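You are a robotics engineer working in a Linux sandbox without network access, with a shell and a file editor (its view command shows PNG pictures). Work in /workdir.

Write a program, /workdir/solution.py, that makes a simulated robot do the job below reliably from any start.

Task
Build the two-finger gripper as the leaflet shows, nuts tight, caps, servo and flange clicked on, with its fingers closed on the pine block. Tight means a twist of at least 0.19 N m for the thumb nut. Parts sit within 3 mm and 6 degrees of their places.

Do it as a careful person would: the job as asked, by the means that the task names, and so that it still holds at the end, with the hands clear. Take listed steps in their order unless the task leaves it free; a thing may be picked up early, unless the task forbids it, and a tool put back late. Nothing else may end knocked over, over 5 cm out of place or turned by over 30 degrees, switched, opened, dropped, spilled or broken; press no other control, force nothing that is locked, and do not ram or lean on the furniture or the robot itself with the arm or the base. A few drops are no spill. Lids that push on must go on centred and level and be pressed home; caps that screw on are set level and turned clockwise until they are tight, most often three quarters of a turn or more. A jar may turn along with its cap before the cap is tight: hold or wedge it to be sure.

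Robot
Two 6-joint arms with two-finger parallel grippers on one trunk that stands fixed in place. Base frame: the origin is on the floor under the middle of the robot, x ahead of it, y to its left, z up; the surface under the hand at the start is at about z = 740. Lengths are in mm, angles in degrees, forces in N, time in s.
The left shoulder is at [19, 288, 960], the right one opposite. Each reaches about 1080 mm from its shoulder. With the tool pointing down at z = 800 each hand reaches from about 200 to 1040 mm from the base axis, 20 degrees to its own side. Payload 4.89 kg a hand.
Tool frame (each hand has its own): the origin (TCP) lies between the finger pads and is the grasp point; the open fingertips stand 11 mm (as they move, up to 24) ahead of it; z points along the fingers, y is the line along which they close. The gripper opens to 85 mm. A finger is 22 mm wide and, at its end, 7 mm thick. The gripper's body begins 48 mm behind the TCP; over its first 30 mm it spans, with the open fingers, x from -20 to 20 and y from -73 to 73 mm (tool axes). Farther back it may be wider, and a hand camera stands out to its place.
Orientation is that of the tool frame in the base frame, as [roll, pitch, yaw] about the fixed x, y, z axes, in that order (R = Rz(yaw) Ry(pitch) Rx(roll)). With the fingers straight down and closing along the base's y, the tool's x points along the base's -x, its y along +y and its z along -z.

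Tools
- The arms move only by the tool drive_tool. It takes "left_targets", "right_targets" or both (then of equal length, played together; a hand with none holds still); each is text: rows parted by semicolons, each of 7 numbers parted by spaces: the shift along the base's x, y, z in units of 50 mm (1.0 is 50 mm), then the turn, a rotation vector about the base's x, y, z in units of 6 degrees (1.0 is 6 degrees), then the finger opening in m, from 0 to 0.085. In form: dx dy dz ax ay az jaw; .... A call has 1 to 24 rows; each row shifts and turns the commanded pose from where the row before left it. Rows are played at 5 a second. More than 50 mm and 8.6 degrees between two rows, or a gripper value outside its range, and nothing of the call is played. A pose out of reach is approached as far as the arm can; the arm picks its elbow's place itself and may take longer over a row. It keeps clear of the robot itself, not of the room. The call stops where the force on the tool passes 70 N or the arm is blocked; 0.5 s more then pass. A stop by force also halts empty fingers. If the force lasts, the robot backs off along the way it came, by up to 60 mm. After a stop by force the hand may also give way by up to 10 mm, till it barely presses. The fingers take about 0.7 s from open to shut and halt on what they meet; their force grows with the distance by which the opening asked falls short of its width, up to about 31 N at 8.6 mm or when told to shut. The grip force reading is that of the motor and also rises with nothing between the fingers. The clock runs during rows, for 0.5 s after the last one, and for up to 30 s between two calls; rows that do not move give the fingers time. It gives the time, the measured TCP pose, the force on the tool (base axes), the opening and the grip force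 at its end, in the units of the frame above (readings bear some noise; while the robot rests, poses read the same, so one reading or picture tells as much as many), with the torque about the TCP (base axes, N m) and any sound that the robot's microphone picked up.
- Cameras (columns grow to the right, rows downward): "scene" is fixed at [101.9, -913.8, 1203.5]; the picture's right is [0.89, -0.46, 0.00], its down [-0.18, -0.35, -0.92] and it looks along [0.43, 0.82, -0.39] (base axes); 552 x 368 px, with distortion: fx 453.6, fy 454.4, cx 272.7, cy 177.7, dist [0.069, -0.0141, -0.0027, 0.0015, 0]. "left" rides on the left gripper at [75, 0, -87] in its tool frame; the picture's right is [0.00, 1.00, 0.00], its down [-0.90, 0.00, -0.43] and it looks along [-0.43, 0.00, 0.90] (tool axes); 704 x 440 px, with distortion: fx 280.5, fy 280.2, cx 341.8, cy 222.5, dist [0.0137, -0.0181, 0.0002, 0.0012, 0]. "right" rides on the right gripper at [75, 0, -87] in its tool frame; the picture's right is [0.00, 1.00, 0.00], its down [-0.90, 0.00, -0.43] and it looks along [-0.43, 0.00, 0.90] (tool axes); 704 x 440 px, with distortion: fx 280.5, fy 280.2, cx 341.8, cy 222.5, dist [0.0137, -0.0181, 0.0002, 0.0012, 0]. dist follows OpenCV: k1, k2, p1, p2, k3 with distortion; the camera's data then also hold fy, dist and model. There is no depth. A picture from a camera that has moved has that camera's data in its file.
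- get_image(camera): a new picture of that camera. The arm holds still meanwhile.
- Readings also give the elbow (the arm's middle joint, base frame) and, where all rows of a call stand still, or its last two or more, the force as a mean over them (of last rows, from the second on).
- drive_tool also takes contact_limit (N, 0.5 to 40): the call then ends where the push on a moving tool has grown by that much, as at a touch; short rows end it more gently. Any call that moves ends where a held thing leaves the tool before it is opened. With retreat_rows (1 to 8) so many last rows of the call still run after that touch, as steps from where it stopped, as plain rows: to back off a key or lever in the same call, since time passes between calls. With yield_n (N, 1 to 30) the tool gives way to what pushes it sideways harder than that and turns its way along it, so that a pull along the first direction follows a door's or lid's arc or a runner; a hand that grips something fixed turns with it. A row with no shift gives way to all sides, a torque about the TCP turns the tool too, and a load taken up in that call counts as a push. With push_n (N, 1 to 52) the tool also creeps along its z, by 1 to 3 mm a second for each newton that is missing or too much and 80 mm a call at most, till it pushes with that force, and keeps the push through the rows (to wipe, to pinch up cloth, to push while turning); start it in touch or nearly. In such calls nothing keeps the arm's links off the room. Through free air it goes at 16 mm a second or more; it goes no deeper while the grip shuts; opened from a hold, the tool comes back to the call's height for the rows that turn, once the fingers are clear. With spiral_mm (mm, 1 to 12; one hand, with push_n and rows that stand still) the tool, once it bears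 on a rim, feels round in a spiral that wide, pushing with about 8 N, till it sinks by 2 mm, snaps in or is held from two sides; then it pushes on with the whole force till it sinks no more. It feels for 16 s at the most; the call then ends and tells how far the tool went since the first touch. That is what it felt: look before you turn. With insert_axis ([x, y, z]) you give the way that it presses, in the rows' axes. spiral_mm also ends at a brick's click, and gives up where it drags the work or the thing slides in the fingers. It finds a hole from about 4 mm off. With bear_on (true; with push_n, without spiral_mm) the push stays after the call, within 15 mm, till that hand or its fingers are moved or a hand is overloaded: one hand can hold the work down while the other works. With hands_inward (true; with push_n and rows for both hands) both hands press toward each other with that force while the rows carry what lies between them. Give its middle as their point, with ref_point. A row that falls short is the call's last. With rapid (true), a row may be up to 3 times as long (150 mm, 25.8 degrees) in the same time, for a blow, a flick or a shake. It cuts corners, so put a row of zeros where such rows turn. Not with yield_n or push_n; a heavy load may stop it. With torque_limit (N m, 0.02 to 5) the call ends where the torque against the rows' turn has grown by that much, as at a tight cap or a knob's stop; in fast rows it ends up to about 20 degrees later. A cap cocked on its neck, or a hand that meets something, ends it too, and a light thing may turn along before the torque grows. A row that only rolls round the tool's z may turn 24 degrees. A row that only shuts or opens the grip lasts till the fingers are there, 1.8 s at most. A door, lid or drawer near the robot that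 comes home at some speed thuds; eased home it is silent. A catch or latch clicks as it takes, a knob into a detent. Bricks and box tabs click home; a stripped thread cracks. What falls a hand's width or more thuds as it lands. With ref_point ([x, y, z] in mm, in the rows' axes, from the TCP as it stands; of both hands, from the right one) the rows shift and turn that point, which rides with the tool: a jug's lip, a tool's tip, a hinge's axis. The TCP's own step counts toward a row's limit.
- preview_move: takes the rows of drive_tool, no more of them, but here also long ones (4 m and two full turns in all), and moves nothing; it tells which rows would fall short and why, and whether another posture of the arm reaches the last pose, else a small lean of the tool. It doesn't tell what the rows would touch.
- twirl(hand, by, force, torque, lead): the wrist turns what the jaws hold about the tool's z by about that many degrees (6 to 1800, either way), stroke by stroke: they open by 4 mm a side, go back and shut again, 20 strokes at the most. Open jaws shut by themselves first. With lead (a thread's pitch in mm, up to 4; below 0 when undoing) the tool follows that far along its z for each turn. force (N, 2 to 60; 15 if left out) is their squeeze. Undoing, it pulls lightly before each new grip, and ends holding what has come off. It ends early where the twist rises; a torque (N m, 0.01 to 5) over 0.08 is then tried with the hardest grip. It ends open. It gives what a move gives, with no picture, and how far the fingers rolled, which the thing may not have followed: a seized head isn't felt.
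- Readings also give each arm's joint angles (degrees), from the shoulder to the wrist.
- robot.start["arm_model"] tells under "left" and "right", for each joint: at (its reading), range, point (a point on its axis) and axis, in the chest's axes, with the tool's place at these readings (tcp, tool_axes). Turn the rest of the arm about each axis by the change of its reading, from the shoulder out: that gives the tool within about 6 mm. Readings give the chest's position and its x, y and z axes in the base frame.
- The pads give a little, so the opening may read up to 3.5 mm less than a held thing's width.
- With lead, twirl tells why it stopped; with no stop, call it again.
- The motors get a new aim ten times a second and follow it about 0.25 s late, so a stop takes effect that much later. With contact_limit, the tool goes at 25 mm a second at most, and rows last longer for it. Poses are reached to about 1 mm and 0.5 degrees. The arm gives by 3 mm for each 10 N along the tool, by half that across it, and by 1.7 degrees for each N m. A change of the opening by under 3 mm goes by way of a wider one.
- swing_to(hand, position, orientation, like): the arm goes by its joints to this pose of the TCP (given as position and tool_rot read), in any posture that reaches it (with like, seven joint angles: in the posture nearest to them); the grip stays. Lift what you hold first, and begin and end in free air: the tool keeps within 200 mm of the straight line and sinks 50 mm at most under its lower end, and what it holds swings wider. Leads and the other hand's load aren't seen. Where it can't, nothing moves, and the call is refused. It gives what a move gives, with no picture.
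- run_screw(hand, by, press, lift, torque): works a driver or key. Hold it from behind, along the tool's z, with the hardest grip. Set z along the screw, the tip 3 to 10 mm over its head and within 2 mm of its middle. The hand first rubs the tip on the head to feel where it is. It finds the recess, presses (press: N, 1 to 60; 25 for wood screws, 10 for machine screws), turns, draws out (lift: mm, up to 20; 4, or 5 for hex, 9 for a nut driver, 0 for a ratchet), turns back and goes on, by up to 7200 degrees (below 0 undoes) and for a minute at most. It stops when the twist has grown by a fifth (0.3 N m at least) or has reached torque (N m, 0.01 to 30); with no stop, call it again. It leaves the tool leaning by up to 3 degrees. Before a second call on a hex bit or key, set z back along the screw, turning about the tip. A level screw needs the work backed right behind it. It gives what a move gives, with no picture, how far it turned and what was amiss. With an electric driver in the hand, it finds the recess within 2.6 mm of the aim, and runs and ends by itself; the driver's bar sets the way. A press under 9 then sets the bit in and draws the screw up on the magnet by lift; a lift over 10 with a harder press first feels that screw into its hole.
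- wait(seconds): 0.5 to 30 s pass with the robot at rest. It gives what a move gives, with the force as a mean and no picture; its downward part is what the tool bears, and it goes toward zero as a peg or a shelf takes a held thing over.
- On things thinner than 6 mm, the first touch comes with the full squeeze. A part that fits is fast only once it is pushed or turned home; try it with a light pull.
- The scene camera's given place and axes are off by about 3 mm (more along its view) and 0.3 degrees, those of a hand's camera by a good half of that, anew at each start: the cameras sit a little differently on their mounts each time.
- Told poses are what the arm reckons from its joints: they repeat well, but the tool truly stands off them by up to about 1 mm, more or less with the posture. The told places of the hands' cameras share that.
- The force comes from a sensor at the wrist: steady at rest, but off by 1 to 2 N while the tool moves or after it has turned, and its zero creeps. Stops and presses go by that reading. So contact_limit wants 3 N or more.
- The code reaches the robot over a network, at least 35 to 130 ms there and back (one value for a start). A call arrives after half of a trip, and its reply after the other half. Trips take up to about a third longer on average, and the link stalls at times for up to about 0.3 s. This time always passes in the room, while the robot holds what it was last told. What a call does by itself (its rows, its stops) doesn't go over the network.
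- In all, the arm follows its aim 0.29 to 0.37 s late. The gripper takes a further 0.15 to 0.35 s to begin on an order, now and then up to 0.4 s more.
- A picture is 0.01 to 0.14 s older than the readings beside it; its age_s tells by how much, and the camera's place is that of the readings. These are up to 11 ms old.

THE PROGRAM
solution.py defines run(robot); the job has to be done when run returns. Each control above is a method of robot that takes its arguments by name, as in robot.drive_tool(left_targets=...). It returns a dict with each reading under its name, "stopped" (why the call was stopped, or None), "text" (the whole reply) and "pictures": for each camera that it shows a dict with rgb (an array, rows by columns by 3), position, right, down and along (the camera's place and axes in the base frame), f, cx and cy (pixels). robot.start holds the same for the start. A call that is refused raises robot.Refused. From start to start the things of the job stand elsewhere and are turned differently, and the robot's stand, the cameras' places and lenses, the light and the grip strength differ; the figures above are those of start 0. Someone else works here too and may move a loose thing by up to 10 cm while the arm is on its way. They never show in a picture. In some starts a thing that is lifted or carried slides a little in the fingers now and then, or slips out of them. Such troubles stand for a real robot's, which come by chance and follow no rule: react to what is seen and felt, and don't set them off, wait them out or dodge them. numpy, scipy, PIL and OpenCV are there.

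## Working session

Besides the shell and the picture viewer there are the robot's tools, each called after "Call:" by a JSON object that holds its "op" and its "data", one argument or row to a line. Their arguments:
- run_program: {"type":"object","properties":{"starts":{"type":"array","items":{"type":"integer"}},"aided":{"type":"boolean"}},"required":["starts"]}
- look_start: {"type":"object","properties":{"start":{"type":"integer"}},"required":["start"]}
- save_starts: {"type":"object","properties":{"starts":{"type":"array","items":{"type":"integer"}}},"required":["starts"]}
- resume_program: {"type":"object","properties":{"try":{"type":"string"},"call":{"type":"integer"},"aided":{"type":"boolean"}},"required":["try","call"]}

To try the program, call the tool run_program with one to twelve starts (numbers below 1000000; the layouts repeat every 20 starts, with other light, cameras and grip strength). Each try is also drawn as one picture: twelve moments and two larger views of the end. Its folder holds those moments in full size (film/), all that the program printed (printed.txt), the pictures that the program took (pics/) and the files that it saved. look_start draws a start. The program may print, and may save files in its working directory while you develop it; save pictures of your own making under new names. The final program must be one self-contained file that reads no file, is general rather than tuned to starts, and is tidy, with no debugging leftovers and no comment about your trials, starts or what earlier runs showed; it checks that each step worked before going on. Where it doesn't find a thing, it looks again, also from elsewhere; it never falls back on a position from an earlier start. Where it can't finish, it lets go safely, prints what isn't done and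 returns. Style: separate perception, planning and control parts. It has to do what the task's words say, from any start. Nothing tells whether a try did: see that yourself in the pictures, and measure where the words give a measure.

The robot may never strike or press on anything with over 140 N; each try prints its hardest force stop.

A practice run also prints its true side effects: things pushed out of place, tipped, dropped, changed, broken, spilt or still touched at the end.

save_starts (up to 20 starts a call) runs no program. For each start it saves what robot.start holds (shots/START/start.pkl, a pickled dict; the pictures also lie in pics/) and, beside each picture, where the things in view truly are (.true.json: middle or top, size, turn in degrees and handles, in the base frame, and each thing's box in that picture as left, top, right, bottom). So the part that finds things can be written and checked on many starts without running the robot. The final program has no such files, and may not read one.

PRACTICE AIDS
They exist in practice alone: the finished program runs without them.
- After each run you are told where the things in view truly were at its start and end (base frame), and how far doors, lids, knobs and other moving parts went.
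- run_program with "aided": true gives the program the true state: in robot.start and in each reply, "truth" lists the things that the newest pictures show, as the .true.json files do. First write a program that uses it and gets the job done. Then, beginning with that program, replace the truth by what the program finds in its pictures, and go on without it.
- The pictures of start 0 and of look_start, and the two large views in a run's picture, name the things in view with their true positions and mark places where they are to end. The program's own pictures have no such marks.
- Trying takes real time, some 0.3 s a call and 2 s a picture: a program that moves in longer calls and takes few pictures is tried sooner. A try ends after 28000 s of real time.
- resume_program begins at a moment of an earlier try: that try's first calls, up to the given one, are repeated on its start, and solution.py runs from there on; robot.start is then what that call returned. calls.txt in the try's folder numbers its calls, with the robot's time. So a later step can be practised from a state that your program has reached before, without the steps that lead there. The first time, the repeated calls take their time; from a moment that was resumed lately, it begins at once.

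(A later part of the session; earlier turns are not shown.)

```bash
cd /workdir && cat src/c_kit.py src/d_view.py
```

```text
# ======================================================================================
# The kit. The bed's frame lies on the table between the gear pins, with x toward the
# pocket and y toward the blue finger. A part's frame lies in its underside.
# ======================================================================================

PLATE, LINK_TOP, FINGER_TOP, SHOULDER, COVER_TOP, NEST_TOP = 16.3, 26.3, 36.3, 27.2, 35.2, 26.7
GEAR_PIN, LINK_PIN, PINION_PIN, FLANGE_PINS = (0.0, 24.0), (37.05, 12.0), (-37.1, 12.0), (-116.1, 12.0)
STUDS, POCKET = (-82.1, 58.05), 164.3
LINK_LENGTH, BLADE = 55.0, (98.6, 13.9)
OPEN_ANGLE, SHUT_ANGLE = 42.0, 30.0
BLUE_TOOTH, RED_TOOTH, GEAR_PITCH, PINION_PITCH = 60.0, 63.75, 22.5, 36.0


def pin(x, y, radius, z0, z1, paint=METAL, weight=0.6, bevel=1.0):
    return Solid(circle(x, y, radius, 20), z0, z1, paint, bevel=bevel, weight=weight, foot=0.3)


def bed_model():
    half = np.vstack([arc(82, 46, 14, 0, 90, 4), [[-5, 58], [-125.8, 27], [-128.5, 24.5], [-130, 20]]])
    solids = [Solid(rectangle(-150, 230, -87.9, 87.9), 0, 10, WARM, foot=0, weight=0.7),
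              Solid(np.vstack([half, mirrored(half)]), 10, PLATE, METAL, foot=0),
              Solid(rectangle(106.1, 222.2, -70, 70, 6), 10, NEST_TOP, METAL, foot=0, rims=0,
                    holes=[rectangle(116, 212.6, -29, 29)]),
              pin(*PINION_PIN, 4, PLATE, LINK_TOP, weight=1)]
    for side in (1, -1):
        for (x, y), top in ((GEAR_PIN, LINK_TOP), (LINK_PIN, LINK_TOP), (FLANGE_PINS, 30.6)):
            solids.append(pin(x, side * y, 4, PLATE, top, weight=1))
    for x in STUDS:
        solids += [pin(x, 0, 6, PLATE, SHOULDER, weight=1, bevel=0), pin(x, 0, 3.9, SHOULDER, 43.55, weight=1)]
    return Model(solids, 2.0)


def gear_model(first_tooth, paint):
    neck = math.degrees(math.asin(8 / 20.4))
    outline = np.vstack([arc(LINK_LENGTH, 0, 8, -90, 90, 11), arc(0, 0, 20.4, neck, first_tooth - 10, 5),
                         teeth(first_tooth, GEAR_PITCH, 12, [(20.3, 2.5), (23.5, 2.43), (26.5, 1.07)]),
                         arc(0, 0, 20.4, first_tooth + 11 * GEAR_PITCH + 10, 360 - neck, 4)])
    return Model([Solid(outline, 0, 10, paint, holes=[circle(0, 0, 4.6)]), pin(LINK_LENGTH, 0, 4, 10, 28.5)])


def link_model():
    outline = round_hull([(0, 0, 8), (LINK_LENGTH, 0, 8)])
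    return Model([Solid(outline, 0, 10, METAL, holes=[circle(0, 0, 4.6)]), pin(LINK_LENGTH, 0, 4, 10, 28.5)])


def pinion_model():
    outline = teeth(0, PINION_PITCH, 10, [(11.3, 2.08), (14.5, 2.39), (17.4, 1.05)])
    return Model([Solid(outline, 0, 10, WARM, sockets=[circle(0, 0, 4.6)]), pin(0, 0, 4.9, 10, 25.3, WARM)])


def finger_model(paint, flip):
    outline = flip(round_hull([(0, 0, 9.45), (111.5, 13.8, 5.95), (37, 12, 9.45)]))
    blade = flip(rectangle(BLADE[0] - 15.35, BLADE[0] + 15.35, BLADE[1] - 3.5, BLADE[1] + 3.5))
    return Model([Solid(outline, 0, 10, paint, holes=[flip(circle(0, 0, 4.6)), flip(circle(37, 12, 4.6))]),
                  Solid(blade, 10, 32, paint, foot=0.2)])


def cover_model():
    holes = [circle(-82.1, 0, 4.6), circle(58, 0, 4.8), circle(*PINION_PIN, 5.7)]
    return Model([Solid(rectangle(-94, 70, -27, 27, 12), 0, 8, DARK, holes=holes, rims=0.6),
                  pin(-15, 12, 3, 8, 14.8)], 1.6)


def nut_model():
    bore = [circle(0, 0, 4.4)]
    return Model([Solid(circle(0, 0, 7.5), 0, 5, WARM, sockets=bore),
                  Solid(circle(0, 0, 12.85, 48), 5, 18, WARM, bore, foot=0.3, rims=0.7)])


def cap_model():
    return Model([Solid(circle(0, 0, 8, 40), 0, 15.5, WARM, sockets=[circle(0, 0, 4.2)], bevel=1.9, rims=0.6)])


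def servo_model():
    outline = rectangle(-11.4, 30.4, -11.45, 11.45, 1.5, 3)
    return Model([Solid(outline, 0, 14, DARK, weight=0.7), Solid(outline, 14, 30, WARM, foot=0, weight=0.5),
                  Solid(outline, 30, 39.7, DARK, foot=0), pin(0, 0, 6.7, 39.7, 41.5, PALE, 1.5, 0)])


def flange_model():
    upright = twist((-10.2, 0, 26), (0, -90, 0))
    return Model([Solid(circle(0, 0, 12), 7.7, 11.4, MIRROR, frame=upright, weight=0.3),
                  Solid(circle(0, 0, 26, 48), 0, 7.7, MIRROR, frame=upright, foot=1),
                  Solid(rectangle(-10.2, 9.8, -22, 22), 0, 26, METAL, [circle(0, y, 4.3) for y in (12, -12)],
                        foot=0.2, rims=1),
                  Solid(rectangle(-17.4, -10.7, -11, 11), 48, 49.5, METAL, weight=0)])


THROUGH = "through"


class Kind:
    """A kind of part. period is the turn after which it looks the same, 0 if it is round.

    grasps, for mounting it, are (x, y, yaw, width, height of the fingertips, cost). pinches, for
    shifting it or standing it up, are (x, y, z, yaw, width). A yaw of None stands for any, and
    THROUGH for jaws on its top and underside. flips are the tumbles that leave it the same.
    """

    def __init__(self, name, model, grasps, pinches, period=360.0, flips=()):
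        self.name, self.model, self.grasps, self.pinches = name, model, grasps, pinches
        self.period, self.flips = period, [(0, 0, 0), *flips]


def along(xs, width, tips):
    return [(x, 0, 0, width, tips, abs(x - xs[0]) / 5) for x in xs]


def gear_kind(name, first_tooth, paint):
    return Kind(name, gear_model(first_tooth, paint), along((35, 39, 45), 16, 1.5),
                [(39, 0, 5, 0, 16), (50, 0, 5, 0, 16), (LINK_LENGTH, 0, 19, None, 8)]
                + [(x, y, 5, THROUGH, 10) for x, y in ((36, 0), (-14, 0), (0, 14), (0, -14))])


def finger_kind(name, paint, side):
    boss, blade = (37.47, side * 8.96), (BLADE[0], side * BLADE[1])
    return Kind(name, finger_model(paint, np.array if side > 0 else mirrored),
                [(*boss, side * 8.85, 25.2, 1.5, 0), (*blade, 0, 7, 13, 12)],
                [(*boss, 5, side * 8.85, 25.2), (*blade, 21, 0, 7), (*blade, 16, THROUGH, 32)]
                + [(x, side * y, 5, THROUGH, 10) for x, y in ((60, 11), (37, 9), (12, 3))])


RED_GEAR, BLUE_GEAR = gear_kind("red gear link", RED_TOOTH, RED), gear_kind("blue gear link", BLUE_TOOTH, BLUE)
RED_FINGER, BLUE_FINGER = finger_kind("red finger", RED, 1), finger_kind("blue finger", BLUE, -1)
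LINK = Kind("plain link", link_model(), along((52, 55, 40, 28, 15), 16, 1.5),
            [(x, 0, 5, 0, 16) for x in (28, 8, 48)]
            + [(LINK_LENGTH, 0, 19, None, 8), (27.5, 0, 5, 90, 71), (28, 0, 5, THROUGH, 10), (6, 0, 5, THROUGH, 10)])
PINION = Kind("drive pinion", pinion_model(), [(0, 0, None, 9.8, 12, 0)],
              [(0, 0, 18, None, 9.8), (0, 0, 5, None, 34.2)], PINION_PITCH)
COVER = Kind("gear cover", cover_model(), along((-12, -25, 1, -40, 16), 54, 1.5),
             [(x, 0, 4, 0, 54) for x in (-12, -40, 16, -68, 44)] + [(x, -15, 4, THROUGH, 8) for x in (-55, 20)])
NUT = Kind("thumb nut", nut_model(), [(0, 0, None, 25.7, 4, 0), (0, 0, None, 25.7, 11.5, 6)],
           [(0, 0, 11.5, None, 25.7), (0, 0, 9, THROUGH, 18)], 0)
FLANGE = Kind("flange", flange_model(), [(2.5, 0, 180, 44, tips, cost) for tips, cost in ((6, 0), (13, 2), (19, 6))],
              [(2.5, 0, 15, 0, 44), (-5.9, 0, 19, 90, 31.4), (-14, 0, 26, 0, 52), (2, 0, 13, THROUGH, 26)])
SERVO = Kind("servo", servo_model(), [(9.5, 0, 0, 22.9, 14, 0), (9.5, 0, 90, 41.8, 14, 3), (9.5, 0, 0, 22.9, 28, 5)],
             [(9.5, 0, 21, 0, 22.9), (9.5, 0, 21, 90, 41.8), (19, 0, 19.85, THROUGH, 39.7)])
CAP = Kind("pivot cap", cap_model(), [(0, 0, None, 16, 3, 0)],
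           [(0, 0, 7.5, None, 16), (0, 0, 7.75, THROUGH, 15.5)], 0)
PAD = Kind("finger pad", Model([Solid(rectangle(-21, 21, -9.9, 9.9, 3), 0, 24, DARK,
                                      [rectangle(-16.2, 16.2, -4.25, 4.25)], rims=0.5)]),
           [(0, 0, 0, 19.8, 6, 0), (0, 0, 0, 19.8, 13, 2), (0, 0, 90, 42, 6, 3), (0, 0, 90, 42, 13, 5)],
           [(0, 0, 12, 0, 19.8), (0, 0, 12, 90, 42), (0, 0, 12, THROUGH, 24)], 180.0, [(180, 0, 0)])
BLOCK = Kind("pine block", Model([Solid(rectangle(-46.5, 46.5, -27.5, 27.5), 0, 93, WARM)], 2.5),
             along((0, 18, -18), 55, 62), [(0, 0, 58, 0, 55), (0, 0, 76, 0, 55)], 180.0,
             [(0, turn, 0) for turn in (90, 180, 270)])
KINDS = (RED_GEAR, BLUE_GEAR, LINK, PINION, COVER, NUT, FLANGE, SERVO, RED_FINGER, BLUE_FINGER, CAP, PAD, BLOCK)

BED = bed_model()
LEAFLET = Model([Solid(np.array([[0, 0], [282, 0], [141, 276.0]]), -214, 214, METAL, foot=1,
                       frame=twist(turn=(90, 0, 0)))], 4.0)


# The hand's frame lies in the TCP with z up the fingers and the camera toward -x.
TOOL_TO_HAND = np.diag([-1.0, 1.0, -1.0, 1.0])
WIDE_OPEN = 85.0
HAND_BODY = [(-20, 20, -36, 36, 48, 78), (-20, 20, -73, 73, 52, 92), (-45, 58, -45, 45, 78, 200),
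             (-100, -30, -24, 24, 72, 120), (-65, 65, -65, 65, 170, 300)]
FINGER_SIZES = [(11, 0, 7.5, 0, 38), (8, 0, 14, 5, 38), (19.5, -1, 17, 38, 70), (14, 0, 32, 42, 70)]
FINGER_BACKS = [(9, 0, 18, 9, 42), (10, 0, 22.5, 18, 42), (11.5, 0, 27, 27, 42), (13, 0, 31, 35, 42)]


def tip_reach(opening):
    """How far the fingertips stand ahead of the TCP."""
    return math.sqrt(57.15 ** 2 - (opening / 2 - 5.5) ** 2) - 32.4


def pinch_point(opening):
    return pose(z=4 - tip_reach(opening))


def paired(narrow, wide, sizes):
    """Boxes on both fingers, from (half width, inner, outer, low, high) reckoned from a pad's tip."""
    tip, boxes = -tip_reach(narrow), []
    for half_x, inner, outer, low, high in sizes:
        y0, y1 = narrow / 2 + inner, wide / 2 + outer
        boxes += [(-half_x, half_x, y0, y1, tip + low, tip + high), (-half_x, half_x, -y1, -y0, tip + low, tip + high)]
    return boxes


def hand_boxes(narrow, wide):
    """Boxes (x0, x1, y0, y1, z0, z1) that hold the hand at all openings between the two."""
    return np.array(HAND_BODY + paired(narrow, wide, FINGER_SIZES + FINGER_BACKS), float)
# ======================================================================================
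# Perception: pictures and the fitting of models to their edges
# ======================================================================================

def ramp(value, start, end):
    return np.clip((value - start) / (end - start), 0, 1)


def log_colours(rgb):
    """Red and blue against green, and the brightness, as logarithms."""
    level = np.log(rgb + 6)
    return level[..., 0] - level[..., 1], level[..., 2] - level[..., 1], level.mean(-1)


class View:
    """A picture with its lens; place is the camera's pose (x right, y down, z along)."""

    def __init__(self, picture, place, hand, opening):
        self.rgb = np.ascontiguousarray(picture["rgb"][..., :3])
        self.height, self.width = self.rgb.shape[:2]
        self.focal = np.array([picture["f"], picture.get("fy", picture["f"])], float)
        self.centre = np.array([picture["cx"], picture["cy"]], float)
        self.lens = np.array(picture.get("dist", np.zeros(5)), float)
        self.place, self.hand, self.opening = place, hand, opening
        smooth = cv2.GaussianBlur(self.rgb.astype(np.float32), (0, 0), 0.6)
        root = np.sqrt(smooth + 12)
        self.tones = root + 0.8 * (root - root.mean(2, keepdims=True))
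        self.free = ~self._own_fingers()
        self.paints = None

    def _own_fingers(self):
        canvas = np.zeros((self.height, self.width), np.uint8)
        boxes = paired(self.opening, self.opening, FINGER_SIZES)
        lumps = [list(itertools.product(b[:2], b[2:4], b[4:])) for b in boxes]
        lumps += [lump + [(x, math.copysign(y, lump[0][1]), 62) for x in (-14, 14) for y in (30, 70)]
                  for lump in lumps[-2:]]
        lumps.append(list(itertools.product((-20, 20), (-25, 25), (54, 70))))
        for lump in lumps:
            fill(canvas, cv2.convexHull(self.project(carry(self.hand, lump)).astype(np.float32))[:, 0], 1)
        return cv2.dilate(canvas, np.ones((5, 5), np.uint8)) > 0

    def table_tint(self):
        a, b, _ = log_colours(cv2.blur(self.rgb, (5, 5))[self.free].astype(np.float32))
        counts, a_bins, b_bins = np.histogram2d(a, b, 30, [[-0.55, 0.05], [-0.5, 0.1]])
        counts = cv2.GaussianBlur(counts * (a_bins[1:, None] + b_bins[None, 1:] < -0.2), (0, 0), 1)
        i, j = np.unravel_index(counts.argmax(), counts.shape)
        near = np.hypot(a - a_bins[i] - 0.01, b - b_bins[j] - 0.01) < 0.06
        return np.array([np.median(a[near]), np.median(b[near])])

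    def sort_paints(self, tint):
        """How well each pixel goes with each paint, given the tint that the table has in this camera."""
        a, b, light = log_colours(cv2.GaussianBlur(self.rgb.astype(np.float32), (0, 0), 0.8))
        a, b = a - tint[0], b - tint[1]
        table = (np.hypot(a, b) < 0.07) & self.free
        light = light - np.median(light[table if table.sum() > 500 else self.free])
        depth = np.hypot(a - 0.23, b - 0.17)
        hue = np.degrees(np.arctan2(b - 0.17, a - 0.23))
        grey = np.maximum(ramp(depth, 0.2, 0.11), ramp(light, -0.8, -1.1) * ramp(depth, 0.45, 0.3))
        paints = {GREEN: ramp(np.hypot(a + 0.03, b + 0.02), 0.23, 0.15),
                  RED: ramp(depth, 0.45, 0.75) * ramp(np.abs(hue + 8), 32, 22),
                  BLUE: ramp(depth, 0.33, 0.55) * ramp(np.abs(hue - 142), 42, 30),
                  WARM: ramp(depth, 0.2, 0.32) * ramp(np.abs(hue + 74), 42, 32),
                  PALE: grey * ramp(light, 0.0, 0.3), METAL: grey * ramp(light, -0.4, -0.1),
                  DARK: grey * ramp(light, 0.35, 0.1)}
        self.paints = {paint: share.astype(np.float32) for paint, share in paints.items()}

    def pixels(self, q):
        """Pixels of points given in the camera's frame; those out of its field land far outside."""
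        depth = np.maximum(q[..., 2], 1e-3)
        x, y = q[..., 0] / depth, q[..., 1] / depth
        r = np.minimum(x * x + y * y, 3.0)
        k1, k2, p1, p2, k3 = self.lens
        gain = 1 + r * (k1 + r * (k2 + r * k3))
        xc, yc = np.clip(x, -2, 2), np.clip(y, -2, 2)
        uv = np.stack([x * gain + 2 * p1 * xc * yc + p2 * (r + 2 * xc * xc),
                       y * gain + 2 * p2 * xc * yc + p1 * (r + 2 * yc * yc)], -1)
        return np.clip(uv * self.focal + self.centre, -3000, 3000)

    def project(self, points):
        return self.pixels(carry(inverse(self.place), points))

    def on_level(self, uv, z):
        """The points at height z that these pixels look at."""
        matrix = np.array([[self.focal[0], 0, self.centre[0]], [0, self.focal[1], self.centre[1]], [0, 0, 1]])
        flat = cv2.undistortPoints(np.array(uv, float).reshape(-1, 1, 2), matrix, self.lens).reshape(-1, 2)
        rays = np.column_stack([flat, np.ones(len(flat))]) @ self.place[:3, :3].T
        return self.place[:3, 3] + rays * ((z - self.place[2, 3]) / np.minimum(rays[:, 2:], -1e-3))

    def shows(self, uv, border=4, free=None):
        u, v = np.round(uv[..., 0]).astype(int), np.round(uv[..., 1]).astype(int)
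        inside = (u >= border) & (u < self.width - border) & (v >= border) & (v < self.height - border)
        free = self.free if free is None else free
        return inside & free[np.clip(v, 0, self.height - 1), np.clip(u, 0, self.width - 1)]

    def covered_by(self, things):
        """The pixels that these (model, pose) pairs take up."""
        canvas = np.zeros((self.height, self.width), np.uint8)
        for model, T in things:
            model.draw(canvas, lambda points, T=T: self.project(carry(T, points)), 1)
        return canvas > 0


def sample(image, uv):
    uv = uv.astype(np.float32)
    return cv2.remap(image, uv[..., 0], uv[..., 1], cv2.INTER_LINEAR, borderMode=cv2.BORDER_REPLICATE)


class EdgeMatch:
    """The picture's edges next to those of a model that stands at a pose in the camera's frame."""

    def __init__(self, view, model, T, reach, others=()):
        self.view = view
        index, weight = model.seen_from(inverse(T)[:3, 3])
        q = carry(T, model.points[index])
        uv = view.pixels(q)
        keep = view.shows(uv)
        for other, placed in others:
            back = inverse(placed)
            keep[keep] = ~other.hides(carry(back, q[keep]), back[:3, 3])
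        along_edge = view.pixels(q + 0.2 * model.tangents[index] @ T[:3, :3].T) - uv
        size = np.linalg.norm(along_edge, axis=1)
        keep &= size > 0.02
        self.index, self.uv = index[keep], uv[keep]
        self.points = model.points[self.index]
        along_edge = along_edge[keep] / size[keep, None]
        self.normal = along_edge[:, ::-1] * [1, -1]
        self.expected = weight[keep] * np.minimum(1, size[keep] / size.max(initial=1e-6) * 2.5)
        self.offset = self.strength = self.weight = np.zeros(0)
        if len(self.index):
            self._search(along_edge, reach)

    def _search(self, along_edge, reach):
        half = int(math.ceil(reach * 2)) + 2
        steps = np.arange(-half, half + 1) * 0.5
        line = self.uv[:, None] + steps[:, None] * self.normal[:, None]
        profile = sum(sample(self.view.tones, line + k * along_edge[:, None]) for k in (-1.0, 0.0, 1.0)) / 3
        slope = np.linalg.norm(profile[:, 2:] - profile[:, :-2], axis=2)
        steps = steps[1:-1]
        middle = slope[:, 1:-1]
        peaks = (middle >= slope[:, :-2]) & (middle > slope[:, 2:])
        merit = peaks * np.sqrt(middle) * np.exp(-0.5 * (steps[1:-1] / (1.1 * reach)) ** 2)
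        best = merit.argmax(1) + 1
        rows = np.arange(len(best))
        a, b, c = slope[rows, best - 1], slope[rows, best], slope[rows, best + 1]
        self.offset = steps[best] + 0.25 * np.clip((a - c) / np.minimum(a - 2 * b + c, -1e-6), -1, 1)
        self.strength = np.where(merit.max(1) > 0, b * b / (b * b + 0.45 ** 2), 0)
        self.weight = self.expected * self.strength

    def errors(self, T):
        return ((self.view.pixels(carry(T, self.points)) - self.uv) * self.normal).sum(1) - self.offset

    def support(self, width=0.9):
        """How much of the expected edge length has an edge right on it, and that length."""
        return float((self.weight * np.exp(-0.5 * (self.offset / width) ** 2)).sum()), float(self.expected.sum())


def fit_edges(layout, spread, reaches=(5, 3, 2, 1.5), start=None):
    """Fits parameters so that models lie on the pictures' edges.

    layout(parameters) lists (view, model, pose in the camera's frame, hiding things); spread is
    how far each parameter is expected from zero. Gives the parameters and the share of edges met.
    """
    spread = np.array(spread, float)
    x = np.zeros(len(spread)) if start is None else np.array(start, float)
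    for reach in reaches:
        matches = [EdgeMatch(view, model, T, reach, others) for view, model, T, others in layout(x)]
        weight = np.concatenate([m.weight for m in matches])
        if weight.sum() < 3:
            return x, 0.0

        def errors(p, matches=matches):
            return np.concatenate([m.errors(item[2]) for m, item in zip(matches, layout(p))])

        base = errors(x)
        slopes = np.column_stack([(errors(x + 0.02 * e) - base) / 0.02 for e in np.eye(len(x))])
        step = np.zeros(len(x))
        for scale in (0.8, 0.5, 0.35, 0.25, 0.25):
            w = weight / (1 + ((base + slopes @ step) / (scale * reach)) ** 2)
            normal = slopes.T @ (slopes * w[:, None]) + np.diag(1 / spread ** 2)
            step = -np.linalg.solve(normal, slopes.T @ (w * base) + x / spread ** 2)
        x = x + step
    met = np.sum([EdgeMatch(view, model, T, 2, others).support() for view, model, T, others in layout(x)], 0)
    return x, met[0] / max(met[1], 1e-6)


def fit_pose(views, model, T, spread, reaches=(5, 3, 2, 1.5), others=(), about=None):
    """Refines a pose; spread gives three shifts and three turns in the frame about (else the pose's own)."""
    about = T if about is None else about
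    rest = inverse(about) @ T
    cameras = [inverse(view.place) for view in views]
    hiding = [[(other, camera @ placed) for other, placed in others] for camera in cameras]
    free = np.flatnonzero(spread)

    def moved(x):
        change = np.zeros(6)
        change[free] = x
        return about @ twist(change[:3], change[3:]) @ rest

    def layout(x):
        placed = moved(x)
        return [(view, model, camera @ placed, hide) for view, camera, hide in zip(views, cameras, hiding)]

    x, support = fit_edges(layout, np.array(spread, float)[free], reaches)
    return moved(x), support
```

```bash
cd /workdir && cat src/z_dev.py && cat tr.sh && cat t24.py && cat t25.py && ls runs/020_start29
```

```text
# ---- development tail (not part of the final program)
import pickle, time, traceback, base64, zlib, sys
np.set_printoptions(precision=2, suppress=True, linewidth=220)
class Dev:
    f = None; views = []; calls = CALL0; step = ''; b = None; t0 = time.time()
def dlog(*a):
    if Dev.f is None: Dev.f = open('trace.txt', 'w')
    print(*a, file=Dev.f, flush=True)
def six(T): return np.append(T[:3, 3], turn_of(T))
def dump_state(b):
    s = b.scene
    return dict(arm=b.arm.side, load=b.arm.load and {**b.arm.load.__dict__, 'kind': b.arm.load.kind.name},
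                arms={k: {x: y for x, y in a.__dict__.items() if x not in ('link', 'reach', 'load')} for k, a in b.arms.items()},
                extra={k: v for k, v in b.__dict__.items() if k not in ('link', 'arms', 'arm', 'scene', 'load', 'lost')},
                scene=s and {**s.__dict__, 'loose': [{**t.__dict__, 'kind': t.kind.name} for t in s.loose],
                             'mounted': {n: {**t.__dict__, 'kind': t.kind.name} for n, t in s.mounted.items()}})
def _obj(cls, d):
    o = cls.__new__(cls); o.__dict__.update(d)
    if 'kind' in d: o.kind = {k.name: k for k in KINDS}[d['kind']]
    return o
def load_scene(d):
    s = _obj(Scene, d); s.loose = [_obj(Thing, t) for t in s.loose]; s.mounted = {n: _obj(Thing, t) for n, t in s.mounted.items()}
    return s
class Tap:
    def __init__(s, robot): s.robot = robot; s.start = robot.start; s.Refused = robot.Refused
    def __getattr__(s, name):
        def call(**k):
            r = getattr(s.robot, name)(**k); Dev.calls += 1
            if name == 'get_image':
                Dev.pic = r['pictures'][k['camera']]; return r
            h = k.get('hand') or ('left' if 'left_targets' in k else 'right' if 'right_targets' in k else Dev.b.arm.side)
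            o = {a: b for a, b in k.items() if 'targets' not in a and a != 'hand'}; cmd = ''
            if h + '_targets' in k:
                rows = np.array([x.split() for x in k[h + '_targets'].split(';')], float)
                cmd = f"n{len(rows)} d{rows[:, :3].sum(0) * 50} w{rows[:, 3:6].sum(0) * 6} j{rows[-1, 6] * 1000:.1f}"
            if h + '_position' not in r:
                dlog('  ', Dev.calls, name, r.get('text')); return r
            known = [x for x in r if x.startswith(('left_', 'right_', 'chest')) or x in ('text', 'time_s', 'stopped', 'pictures', 'truth')]
            more = {x: r[x] for x in r if x not in known}
            txt = [l for l in r['text'].split('\n') if not l.startswith(('left_', 'right_', 'chest', 'time_s')) and 'joints allow' not in l]
            T = twist(r[h + '_position']); T[:3, :3] = Rotation.from_euler('xyz', r[h + '_tool_rot'], degrees=True).as_matrix(); T = T @ TOOL_TO_HAND
            dlog('  ', Dev.calls, f"t{r['time_s']}", h[0], name if name != 'drive_tool' else '', cmd, o or '', '->', T[:3, 3], f"y{yaw_of(T):.1f}", 'F', r[h + '_ft_force'],
                 'M', r[h + '_moment'], 'o', r[h + '_opening'], r[h + '_gripper_force'], 'STOP' if r['stopped'] else '', ' | '.join(txt).replace('the commanded pose now lies on the row\'s line, as far along as the tool got', ''))
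            return r
        return call
def wrap_fn(owner, name, show):
    g = owner[name] if isinstance(owner, dict) else getattr(owner, name)
    def h(*a, **k):
        r = g(*a, **k); show(r, *a, **k); return r
    if isinstance(owner, dict): owner[name] = h
    else: setattr(owner, name, h)
def _look(v, arm):
    p = {k: Dev.pic[k] for k in ('f', 'fy', 'cx', 'cy', 'dist')}
    p.update(png=cv2.imencode('.png', v.rgb)[1].tobytes(), place=v.place, hand=v.hand, opening=v.opening, side=arm.side, step=Dev.step, call=Dev.calls, state=dump_state(Dev.b),
             caller=[sys._getframe(k).f_code.co_name for k in (2, 3, 4, 5)])
    with open('views.pkl', 'ab') as f: pickle.dump(p, f)
    dlog('  ', Dev.calls, 'LOOK', len(Dev.views), p['caller']); Dev.views.append(0)
def hook():
    G = globals()
    wrap_fn(Arm, 'look', _look)
    wrap_fn(G, 'calibrate', lambda r, *a: dlog('CAL', six(r[0]), six(r[1]), f'{r[2]:.2f}'))
    wrap_fn(G, 'fit_bed', lambda r, v, s, *a: dlog(' bed', six(inverse(pose(*v.hand[:2, 3], s.level)) @ r[0] @ inverse(s.bed) @ pose(*v.hand[:2, 3], s.level)), f'{r[1]:.2f}'))
    wrap_fn(G, 'fit_mounted', lambda r, v, s, b, n, *a, **k: dlog(' mounted', n, r[0][:3, 3], f'{yaw_of(r[0]):.2f}', 'was', s.mounted[n].pose[:3, 3], f'{yaw_of(s.mounted[n].pose):.2f}', f'{r[1]:.2f}'))
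    show_held = lambda tag, r, v, h: dlog(tag, six(pose(z=tip_reach(v.opening) - 4) @ r[0] @ inverse(h) @ pose(z=4 - tip_reach(v.opening))), f'{r[1]:.2f}')
    wrap_fn(G, 'fit_held', lambda r, v, k, h, *a, **kw: a or show_held(' held', r, v, h))
    wrap_fn(G, 'follow_held', lambda r, v, k, h: show_held(' followed', r, v, h))
    wrap_fn(G, 'fit_swing', lambda r, v, b, m, n, a: dlog(' swing', n[0], len(n), f'{a[0]:.1f} -> {r:.1f}'))
    wrap_fn(Hunt, 'best', lambda r, h: dlog(' hunt', h.kind.name, 'site', h.site, '->', r[1].middle, 'bed', carry(inverse(Dev.b.scene.bed), r[1].middle), f'tilt {tilt_of(r[1].pose):.0f} low {lowest_point(r[1].pose, h.kind) - h.level:.1f} grade {r[0]:.2f}'))
    wrap_fn(PickPlanner, 'resting_place', lambda r, *a: dlog(' rest', None if r is None else (r[:3, 3], round(tilt_of(r)))))
    wrap_fn(PickPlanner, 'best', lambda r, *a, **k: r and dlog(' pick', r.side, r.thing.middle, f'yaw {yaw_of(r.hand):.0f} tilt {tilt_of(r.hand):.0f} cost {r.cost:.1f} gap {r.gap} pinch', r.grasp.pinch[:3, 3], f'{yaw_of(r.grasp.pinch):.0f}', '' if r.direct else 'RELAY'))
    wrap_fn(Arm, 'settle', lambda r, arm, goal, *a, **k: dlog(' settled', (goal - arm.pose)[:3, 3], turn_of(goal @ inverse(arm.pose))))
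    wrap_fn(Builder, 'line_up', lambda r, b, *a, **k: dlog(' goal', r[:3, 3] - b.arm.offset, f'{yaw_of(r):.2f} tilt {tilt_of(r):.2f}'))
    wrap_fn(Builder, 'inspect_finger', lambda r, b, c, *a: dlog(' finger', c, np.array(r)))
    init = Trouble.__init__
    def tinit(self, *a): dlog('TROUBLE', Dev.calls, *a); init(self, *a)
    Trouble.__init__ = tinit
    build = Builder.build
    def stepwise(self, steps):
        for step in steps:
            if step.name in self.scene.mounted: continue
            Dev.step = step.name
            with open('states.pkl', 'ab') as f: pickle.dump((step.name, Dev.calls, dump_state(self)), f)
            if step.name == STOP_AT: raise SystemExit
            dlog('STEP', step.name, 'call', Dev.calls, f'real {time.time() - Dev.t0:.0f} cpu {time.process_time():.0f}')
            build(self, [step])
        Dev.step = 'end'
        with open('states.pkl', 'ab') as f: pickle.dump(('end', Dev.calls, dump_state(self)), f)
        dlog('STEP end call', Dev.calls)
    Builder.build = stepwise
    binit = Builder.__init__
    def newinit(self, robot):
        Dev.b = self
        if not STATE: return binit(self, robot)
        d = pickle.loads(zlib.decompress(base64.b64decode(STATE)))
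        self.link = Link(robot); self.arms = {}; self.lost = []
        for k, a in d['arms'].items():
            self.arms[k] = _obj(Arm, a); self.arms[k].load = None; self.arms[k].link = self.link; self.arms[k].reach = Reach((60, 420 if k == 'left' else -420))
        self.arm = self.arms[d['arm']]; self.scene = load_scene(d['scene']); self.arm.load = d['load'] and _obj(Load, d['load']); self.__dict__.update(d['extra'])
        Builder.prepare = lambda self: None
    Builder.__init__ = newinit
plain_run = run
def run(robot):
    hook()
    try: (EXPERIMENT or plain_run)(Tap(robot))
    except SystemExit: pass
    except Exception:
        dlog(traceback.format_exc()); print(traceback.format_exc()[-900:])
    print('calls', Dev.calls, 'step', Dev.step, f'real {time.time() - Dev.t0:.0f}')
EXPERIMENT = None
#!/bin/bash
# tr.sh RUN [FROM [TO]] : compact trace
f=runs/$1/trace.txt
if [ -n "$3" ]; then sed -n "/STEP $2/,/STEP $3/p" $f; elif [ -n "$2" ]; then sed -n "/STEP $2/,\$p" $f; else cat $f; fi | sed -e 's/ w\[0\. 0\. 0\.\]//; s/stopped in row \([0-9]*\) ([a-z]* hand): the force on the tool changed by as much as was asked; */r\1 /; s/stops so far: [0-9]*, the hardest at [0-9]* N *|*//; s/ M \[[^]]*\]//; s/contact_limit/cl/; s/  */ /g' | cut -c1-${W:-200}
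# insertion summary: heights over the goal after each push, * = snap heard
import re,glob,sys
pat=sys.argv[2] if len(sys.argv)>2 else ''
for f in sorted(glob.glob(f'/workdir/runs/{sys.argv[1]}*/trace.txt')):
    out=[];step='';g=None
    for l in open(f):
        if l.startswith('STEP'):
            step=l[5:].split(' call')[0]; g=None
            if re.search(pat,step): out.append('| '+''.join(w[0] for w in step.split()))
        if not re.search(pat,step): continue
        if l.startswith(' goal'): g=float(re.search(r'([\d.]+)\s*\]',l)[1]); out.append('>')
        if l.startswith('TROUBLE'): out.append('TR'); g=None
        m=re.search(r"limit': (7|15|28)\} -> \[\s*(\S+)\s+(\S+)\s+([\d.]+)\s*\] y",l)
        if m and g: out.append(f"{float(m[4])-g:.1f}{'*' if 'snap' in l else ''}{'' if 'STOP' in l else 'n'}"); grip=re.search(r' o \S+ (\S+)',l)[1]
    print(f[-12:-10],grip,' '.join(out))
# t25.py RUN name k... : overlay of a mounted part and the held part in line_up views, zoomed on the held part
from dev import *
import itertools
run,name=sys.argv[1:3]; ks=[int(k) for k in sys.argv[3:]]; c=itertools.count(); V=runviews(run,lambda p:next(c) in ks); ims=[]
for k in ks:
    v=V[k]; S=v.scene; L=v.load; kind=KIND[L['kind']]; held=follow_held(v,kind,L['held'])[0]; H=[(kind.model,v.hand@held)]
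    bed=fit_bed(v,S,H)[0]; T,s=fit_mounted(v,S,bed,name,H); print(k,T[:3,3],round(yaw_of(T),2),round(s,2))
    o=[(t.kind.model,bed@t.pose) for n,t in S.mounted.items() if n!=name]+H
    ims.append(overlay(v,[(S.mounted[name].kind.model,bed@T,o),(kind.model,v.hand@held,[])],size=660,gamma=.55))
while len(ims)%2: ims.append(ims[0]*0)
Image.fromarray(np.vstack([np.hstack(ims[k:k+2]) for k in range(0,len(ims),2)])).save('tmp/a.png')
calls.txt
film
film.png
pics
printed.txt
solution.py
states.pkl
trace.txt
views.pkl
```

```bash
cd /workdir && cat src/g_ways.py src/g_xgrasp.py
```

```text
# ======================================================================================
# Planning: reach, room and ways
# ======================================================================================

PATH_SPACING = 12.0


def raised(T, height):
    return pose(z=height) @ T


class Reach:
    """Where one arm can hold its hand."""

    WRIST_TURN, NEAREST, FARTHEST = 166.0, 277.0, 885.0
    WRIST_HEIGHT, WRIST_OFFSET, WRIST_LENGTH = 242.0, 133.8, 100.0

    def __init__(self, base):
        self.base, self.side = np.array(base[:2], float), math.copysign(1, base[1])

    def heading(self, xy):
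        """The yaw of an upright hand at which the last joint stands in the middle of its range."""
        dx, dy = np.subtract(xy[:2], self.base)
        aside = math.asin(min(1.0, self.WRIST_OFFSET / math.hypot(dx, dy)))
        return math.degrees(math.atan2(dy, dx) + self.side * aside)

    def wrist(self, H):
        """The wrist's middle, the axis of the arm's bending joints and the axis of the last joint but one."""
        middle = H[:3, 3] + self.WRIST_HEIGHT * H[:3, 2]
        across = pose(yaw=self.heading(middle))[:3, 1]
        outward = np.cross(across, H[:3, 2])
        return middle, across, outward / np.linalg.norm(outward)

    def wrist_turn(self, H):
        outward = self.wrist(H)[2]
        return -math.degrees(math.atan2(outward @ H[:3, 1], outward @ H[:3, 0]))

    def wrist_clear(self, H, points, level):
        """Whether the wrist's joints keep off the table and these points."""
        middle, across, outward = self.wrist(H)
        back = middle - self.WRIST_LENGTH * outward
        joints = (middle, back, back + self.side * self.WRIST_OFFSET * across)
        return all(p[2] > level + 85 and np.linalg.norm(points - p, axis=1).min() > 80 for p in joints)

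    def radius(self, H):
        return float(np.linalg.norm(H[:2, 3] + self.WRIST_HEIGHT * H[:2, 2] - self.base))

    def lowest(self, H):
        """How low the hand can go here before the arm meets the robot's body."""
        inside = self.NEAREST - self.radius(H)
        return 790 + 2 * inside if inside > 0 else -math.inf

    def allows(self, H):
        return self.radius(H) < self.FARTHEST and H[2, 3] > self.lowest(H) and abs(self.wrist_turn(H)) < self.WRIST_TURN

    def stretch(self, H):
        """A cost for reaching far out or into the other arm's half."""
        return max(0, self.radius(H) - 560) / 25 + max(0, -self.side * H[1, 3] - 150) / 10


def nearby(points, xy, distance=190.0):
    return points[np.linalg.norm(points[:, :2] - xy[:2], axis=1) < distance]


def box_gaps(H, boxes, points):
    """For each point and box of the hand: the gap sideways, and the point's height over the box's underside."""
    q = carry(inverse(H), points)
    q = q[q[:, 2] > boxes[:, 4].min() - 15][:, None]
    dx = np.maximum(boxes[:, 0] - q[..., 0], q[..., 0] - boxes[:, 1]).clip(0)
    dy = np.maximum(boxes[:, 2] - q[..., 1], q[..., 1] - boxes[:, 3]).clip(0)
    return np.hypot(dx, dy), q[..., 2] - boxes[:, 4]


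def room(H, boxes, points):
    """The least gap sideways that the hand keeps as it comes along its fingers to a pose.

    Below 0 it is how far short of the pose the hand would be stopped.
    """
    gap, over = box_gaps(H, boxes, points)
    return float(np.where(gap > 0, gap, -0.7 - over)[over > -0.7].min(initial=50))


def crowding(gap):
    return 280 - 5 * gap if gap <= 0 else 0.5 * max(0.0, 6 - gap) ** 2 + (60 if gap < 1 else 0)


def box_corners(boxes):
    return np.stack([boxes[:, list(corner)] for corner in itertools.product((0, 1), (2, 3), (4, 5))], 1)


def lowest_corner(H, boxes):
    reach_down = np.minimum(boxes[:, ::2] * H[2, :3], boxes[:, 1::2] * H[2, :3])
    return float(H[2, 3] + reach_down.sum(1).min())


def lowest_point(T, kind):
    return float(carry(T, kind.model.corners)[:, 2].min())


def clear_height(H, boxes, points, margin=12.0):
    """The lowest height of the TCP here at which the hand is well clear of the points."""
    level = pose(*H[:2, 3], 0, yaw_of(H))
    corners = carry(inverse(raised(level, H[2, 3])) @ H, box_corners(boxes))
    upright = np.stack([corners.min(1), corners.max(1)], 2).reshape(-1, 6)
    gap, over = box_gaps(level, upright, nearby(points, H[:2, 3], np.abs(upright[:, :4]).max() + 40))
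    return margin + float(over[gap < margin].max(initial=0))


def backed_off(H, boxes, points):
    """The nearest pose back along the fingers at which the hand is above the points round it."""
    for distance in range(20, 160, 10):
        back = H @ pose(z=distance)
        if clear_height(back, boxes, points, 6) < back[2, 3]:
            break
    return back


def with_load(boxes, kind, held, sag):
    corners = carry(held, kind.model.corners)
    return np.vstack([boxes, np.column_stack([corners.min(0) - sag * UP, corners.max(0)]).ravel()])


def path_over(scene, reach, points, line, start, goal, boxes, cruise):
    """Poses along a line on the table, each as low as the things round it allow, and what the path costs."""
    guesses = [reach.heading(reach.wrist(H)[0]) + reach.wrist_turn(H) for H in (start, goal)]
    yaws = [guess + wrap(yaw_of(H) - guess) for guess, H in zip(guesses, (start, goal))]
    leans = [turn_of(pose(yaw=-yaw) @ H) for yaw, H in zip(yaws, (start, goal))]
    run = np.append(0, np.cumsum(np.linalg.norm(np.diff(line, axis=0), axis=1) + 1e-3))
    turn = abs(yaws[1] - yaws[0]) + np.linalg.norm(leans[1] - leans[0])
    shares = np.linspace(0, 1, 2 + int(max(run[-1] / PATH_SPACING, turn / 4)))
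    path = [pose(np.interp(s * run[-1], run, line[:, 0]), np.interp(s * run[-1], run, line[:, 1]), 0,
                 yaws[0] + s * (yaws[1] - yaws[0])) @ twist(turn=leans[0] + s * (leans[1] - leans[0])) for s in shares]
    on_table = np.array([scene.level - lowest_corner(H, boxes) for H in path])
    heights = on_table + np.clip(0.8 * run[-1] * np.minimum(shares, 1 - shares), 12, cruise)
    heights = np.maximum(heights, [max(clear_height(H, boxes, points), reach.lowest(H)) for H in path])
    cost = (2 + np.clip(heights - on_table - cruise, 0, None) / 12).sum()
    cost += 50 * sum(scene.table_margin(H[:2, 3]) < 40 or reach.radius(H) > reach.FARTHEST for H in path[1:-1])
    apart = np.abs(np.arange(len(path))[:, None] - np.arange(len(path)))
    heights = np.maximum(heights, min(start[2, 3], goal[2, 3]))
    heights = (heights - PATH_SPACING * np.clip(apart - 2, 0, None)).max(1)
    for end, H in ((0, start), (-1, goal)):
        heights = np.maximum(heights, H[2, 3] - 1.5 * PATH_SPACING * apart[end])
    return cost, [raised(H, height) for H, height in zip(path, heights)]


def way(scene, reach, start, goal, boxes, cruise):
    """Poses from above the start to above the goal, clear of all things and cruise mm over the table."""
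    a, b = start[:2, 3], goal[:2, 3]
    aside = np.array([a[1] - b[1], b[0] - a[0]]) / max(np.linalg.norm(b - a), 1)
    lines = [np.array([a, b])]
    if np.linalg.norm(b - a) > 120:
        lines += [np.array([a, a + share * (b - a) + offset * aside, b])
                  for share in (0.3, 0.6, 0.95) for offset in (-130, -65, 65, 130)]
    points, options = scene.obstacles(), []
    for line in lines:
        options.append(path_over(scene, reach, points, line, start, goal, boxes, cruise))
        if options[0][0] < 2.3 * len(options[0][1]):
            break
    return min(options, key=lambda option: option[0])[1]
# ======================================================================================
# Planning: grasps
# ======================================================================================

RELEASE, STEEPEST = 6.0, 60.0


class Grasp:
    """A way to hold a part: pinch is the frame between the fingertips, in the part's frame.

    Grasps of one family differ only by a turn of a round part, so they mount it equally well.
    """

    def __init__(self, pinch, width, cost, family=None, roll=0.0):
        self.pinch, self.width, self.cost, self.family = pinch, width, cost, family
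        self.hand = pinch @ twist(turn=(roll, 0, 0)) @ pose(z=tip_reach(width - 1))

    def boxes(self, gap):
        return hand_boxes(self.width - 1, min(self.width + 2 * gap, WIDE_OPEN))

    def held(self, hand, T):
        """The pose in the hand of a part that stood at T, once the jaws have centred it."""
        seen = inverse(hand) @ T @ self.pinch
        pitch = math.degrees(math.atan2(seen[0, 2], seen[2, 2]))
        return twist((seen[0, 3], 0, seen[2, 3]), (0, pitch, 0)) @ inverse(self.pinch)


def mounting_grasps(kind):
    for x, y, yaw, width, tips, cost in kind.grasps:
        if yaw is None:
            yield from (Grasp(pose(x, y, tips, turn), width, cost, tips) for turn in range(0, 360, 15))
        else:
            yield from (Grasp(pose(x, y, tips, yaw + turn), width, cost + turn / 60, (x, tips, yaw + turn))
                        for turn in (0, 180))


def pinch_frames(thing):
    """For each pair of faces that jaws can close on: a frame between them with z as near to up as can be."""
    up = thing.pose[2, :3]
    for x, y, z, yaw, width in thing.kind.pinches:
        if yaw == THROUGH:
            axes = [np.array([0, 0, sign]) for sign in (1.0, -1.0)]
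        elif yaw is None:
            level = math.degrees(math.atan2(up[1], up[0]))
            axes = [pose(yaw=level + turn)[:3, 1] for turn in range(0, 360, 30)]
        else:
            axes = [pose(yaw=yaw + turn)[:3, 1] for turn in (0, 180)]
        for axis in axes:
            if abs(axis @ up) < 0.65:
                frame = twist((x, y, z))
                forward = unit(np.cross(axis, up))
                frame[:3, :3] = np.column_stack([forward, axis, np.cross(forward, axis)])
                yield frame, width, 6.0 * (yaw is None and width < 9) + 10 * abs(axis @ up)


def shifting_grasps(thing):
    """Upright and leaning grasps of a part as it lies, where the part itself isn't in the hand's way."""
    own = thing.kind.model.points[::2]
    for frame, width, cost in pinch_frames(thing):
        leans = [(pitch, 0) for pitch in (0, 12, -12, 22, -22, 35, 48, STEEPEST)] + [(0, 12), (0, -12)]
        for (pitch, roll), depth in itertools.product(leans, (7, 3, 0)):
            grasp = Grasp(frame @ twist(turn=(0, pitch, 0)) @ pose(z=-depth), width,
                          cost + abs(pitch) / 8 + abs(roll) / 2 + (7 - depth) / 2, roll=roll)
            if room(grasp.pinch @ pose(z=tip_reach(width)), hand_boxes(width + 4, width + 4), own) > 0:
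                yield grasp


def set_down_pose(kind, held, width):
    """The pose over the table's plane, as upright as the hand allows, in which a held part can be let go."""
    hand = inverse(held)
    axis = unit(np.cross(hand[:3, 2], UP))
    boxes = hand_boxes(width - 1, min(width + 2 * RELEASE, WIDE_OPEN))
    for tilt in range(0, 181, 6):
        T = twist(turn=tilt * axis) @ twist(-kind.model.middle)
        T = raised(T, -carry(T, kind.model.corners)[:, 2].min())
        drop = 1 - lowest_corner(T @ hand, boxes)
        if tilt_of(T @ hand) < STEEPEST + 1 and drop < 7:
            break
    return raised(T, max(drop, 0)), tilt / 2 + max(drop, 0)


def best_spin(reach, step, seat, held, width, points):
    """The turn of a part on its seat that suits the hand best, with its cost."""
    boxes = hand_boxes(width - 1, width + RELEASE)
    options = [(math.inf, 0.0)]
    for spin in np.arange(0, 360, step.kind.period or 15):
        H = seat @ pose(yaw=spin) @ inverse(held)
        if reach.allows(H):
            strain = abs(reach.wrist_turn(H)) / (10 if step.finish == "screw" else 80)
            options.append((crowding(room(H, boxes, points)) + strain, spin))
    return min(options)


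class Pick:
    """A way to take a thing; unless it is direct, the thing is then set down to be gripped anew."""

    def __init__(self, cost, side, thing, grasp, gap, direct):
        self.cost, self.side, self.thing, self.grasp, self.gap, self.direct = cost, side, thing, grasp, gap, direct

    @property
    def hand(self):
        return self.thing.pose @ self.grasp.hand


class PickPlanner:
    """Weighs the ways to take a part for one step.

    reaches holds each hand's reach under its side, failed the hand's poses in which a grip came to nothing.
    """

    DETOUR_COST = 25.0

    def __init__(self, scene, reaches, step):
        self.scene, self.reaches, self.failed = scene, reaches, []
        self.grasps = list(mounting_grasps(step.kind))
        seat = scene.bed @ step.seat(scene.mounted)
        points = nearby(scene.obstacles(loose=False), seat[:2, 3], 260)
        self.mounting, known = {}, {}
        for (side, reach), grasp in itertools.product(reaches.items(), self.grasps):
            key = side, grasp.family
            if key not in known:
                known[key] = best_spin(reach, step, seat, inverse(grasp.hand), grasp.width, points)[0]
            self.mounting[side, grasp] = known[key]
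        self.detour = self.DETOUR_COST + min(cost + grasp.cost for (_, grasp), cost in self.mounting.items())

    def _picks(self, thing, grasps, direct, hands):
        """The picks with these grasps; hands holds the pose of each hand that may be used."""
        points = nearby(self.scene.obstacles(without=thing), thing.middle, 330)
        for grasp in grasps:
            H = thing.pose @ grasp.hand
            sides = [side for side in hands if self.reaches[side].allows(H)]
            if tilt_of(H) > 15:
                sides = [side for side in sides if self.reaches[side].wrist_clear(H, points, self.scene.level)]
            gaps = [(gap, cost) for gap, cost in ((6, 0), (3, 3), (1.8, 12))
                    if lowest_corner(H, grasp.boxes(gap)) > self.scene.level + 0.7]
            if not sides or not gaps:
                continue
            tight, gap = min((crowding(room(H, grasp.boxes(gap), points)) + cost, gap) for gap, cost in gaps)
            tight += 20 * sum(np.linalg.norm((H - T)[:3, 3]) < 6 and abs(H[:3, 1] @ T[:3, 1]) > 0.93
                              for T in self.failed)
            if not direct:
                tight += self.detour + set_down_pose(thing.kind, inverse(grasp.hand), grasp.width)[1]
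            for side in sides:
                reach = self.reaches[side]
                turn = abs(reach.wrist_turn(H) - reach.wrist_turn(hands[side]))
                far = np.linalg.norm(H[:2, 3] - hands[side][:2, 3])
                cost = grasp.cost + tight + reach.stretch(H) + turn / 60 + far / 200
                yield Pick(cost + (self.mounting[side, grasp] if direct else 0), side, thing, grasp, gap, direct)

    def best(self, things, hands):
        picks = [pick for thing in things if self.scene.stands_on_table(thing)
                 for pick in self._picks(thing, self.grasps, True, hands)]
        if min((pick.cost for pick in picks), default=math.inf) > self.detour + 8:
            picks += [pick for thing in things for pick in self._picks(thing, shifting_grasps(thing), False, hands)]
        return min((pick for pick in picks if pick.cost < math.inf), key=lambda pick: pick.cost, default=None)

    def resting_place(self, side, hand, load):
        """A pose on the free table where this hand can leave its load so that it can be taken well."""
        scene, reach, model = self.scene, self.reaches[side], load.kind.model
        points = scene.obstacles()
        resting = set_down_pose(load.kind, load.held, load.width)[0]
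        boxes = hand_boxes(load.width - 1, min(load.width + 2 * RELEASE, WIDE_OPEN))
        spots = []
        for xy in itertools.product(range(360, 760, 30), range(-540, 541, 30)):
            free = np.linalg.norm(points[::3, :2] - xy, axis=1).min() - model.radius
            if scene.table_margin(xy) > model.radius + 50 and reach.allows(pose(*xy, scene.level, reach.heading(xy))):
                spots.append((np.linalg.norm(hand[:2, 3] - xy) + 12 * max(0, 50 - free), xy))
        options, some_grasps = [], self.grasps[::4] if len(self.grasps) > 20 else self.grasps
        for rank, (far, xy) in enumerate(sorted(spots)[:40]):
            if rank > 2 and min((cost for cost, _ in options), default=math.inf) < self.detour + 10:
                break
            for yaw in range(0, 360, 30):
                T = pose(*xy, scene.level, yaw) @ resting
                H = T @ inverse(load.held)
                if reach.allows(H) and reach.wrist_clear(H, points, scene.level):
                    standing = Thing(load.kind, pose(*xy, scene.level, yaw) @ pose(*-model.middle[:2]))
                    picks = self._picks(standing, some_grasps, True, dict.fromkeys(self.reaches, H))
                    then = min((pick.cost for pick in picks), default=500)
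                    turn = abs(reach.wrist_turn(H) - reach.wrist_turn(hand))
                    tight = crowding(room(H, boxes, nearby(points, H[:2, 3], 330)) - 6)
                    options.append((far / 30 + turn / 60 + tight + min(then, 500), T))
        return min(options, key=lambda option: option[0], default=(0, None))[1]


def pin_grip(scene, reaches, link, yaw):
    """The side, the width and the hand's poses with which a link is swung by its pin or cap to a yaw."""
    T = scene.mounted[link].pose
    width = 16 if f"rear {link.split()[0]} cap" in scene.mounted else 8
    axis = carry(scene.bed @ T, (LINK_LENGTH, 0, 0))
    points = nearby(scene.obstacles(), axis, 200)
    points = points[np.linalg.norm(points[:, :2] - axis[:2], axis=1) > width / 2 + 1.5]
    options = []
    for (side, reach), turn in itertools.product(reaches.items(), range(0, 360, 15)):
        grasp = Grasp(pose(LINK_LENGTH, 0, 23, turn), width, 0)
        path = [scene.bed @ pose(*T[:3, 3], angle) @ grasp.hand for angle in np.linspace(yaw_of(T), yaw, 10)]
        if reach.allows(path[0]) and reach.allows(path[-1]):
            tight = sum(crowding(room(H, grasp.boxes(4), points)) for H in (path[0], path[-1]))
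            options.append((tight + reach.stretch(path[0]) + abs(reach.wrist_turn(path[0])) / 60, side, path))
    _, side, path = min(options, key=lambda option: option[0])
    return side, width, path
```

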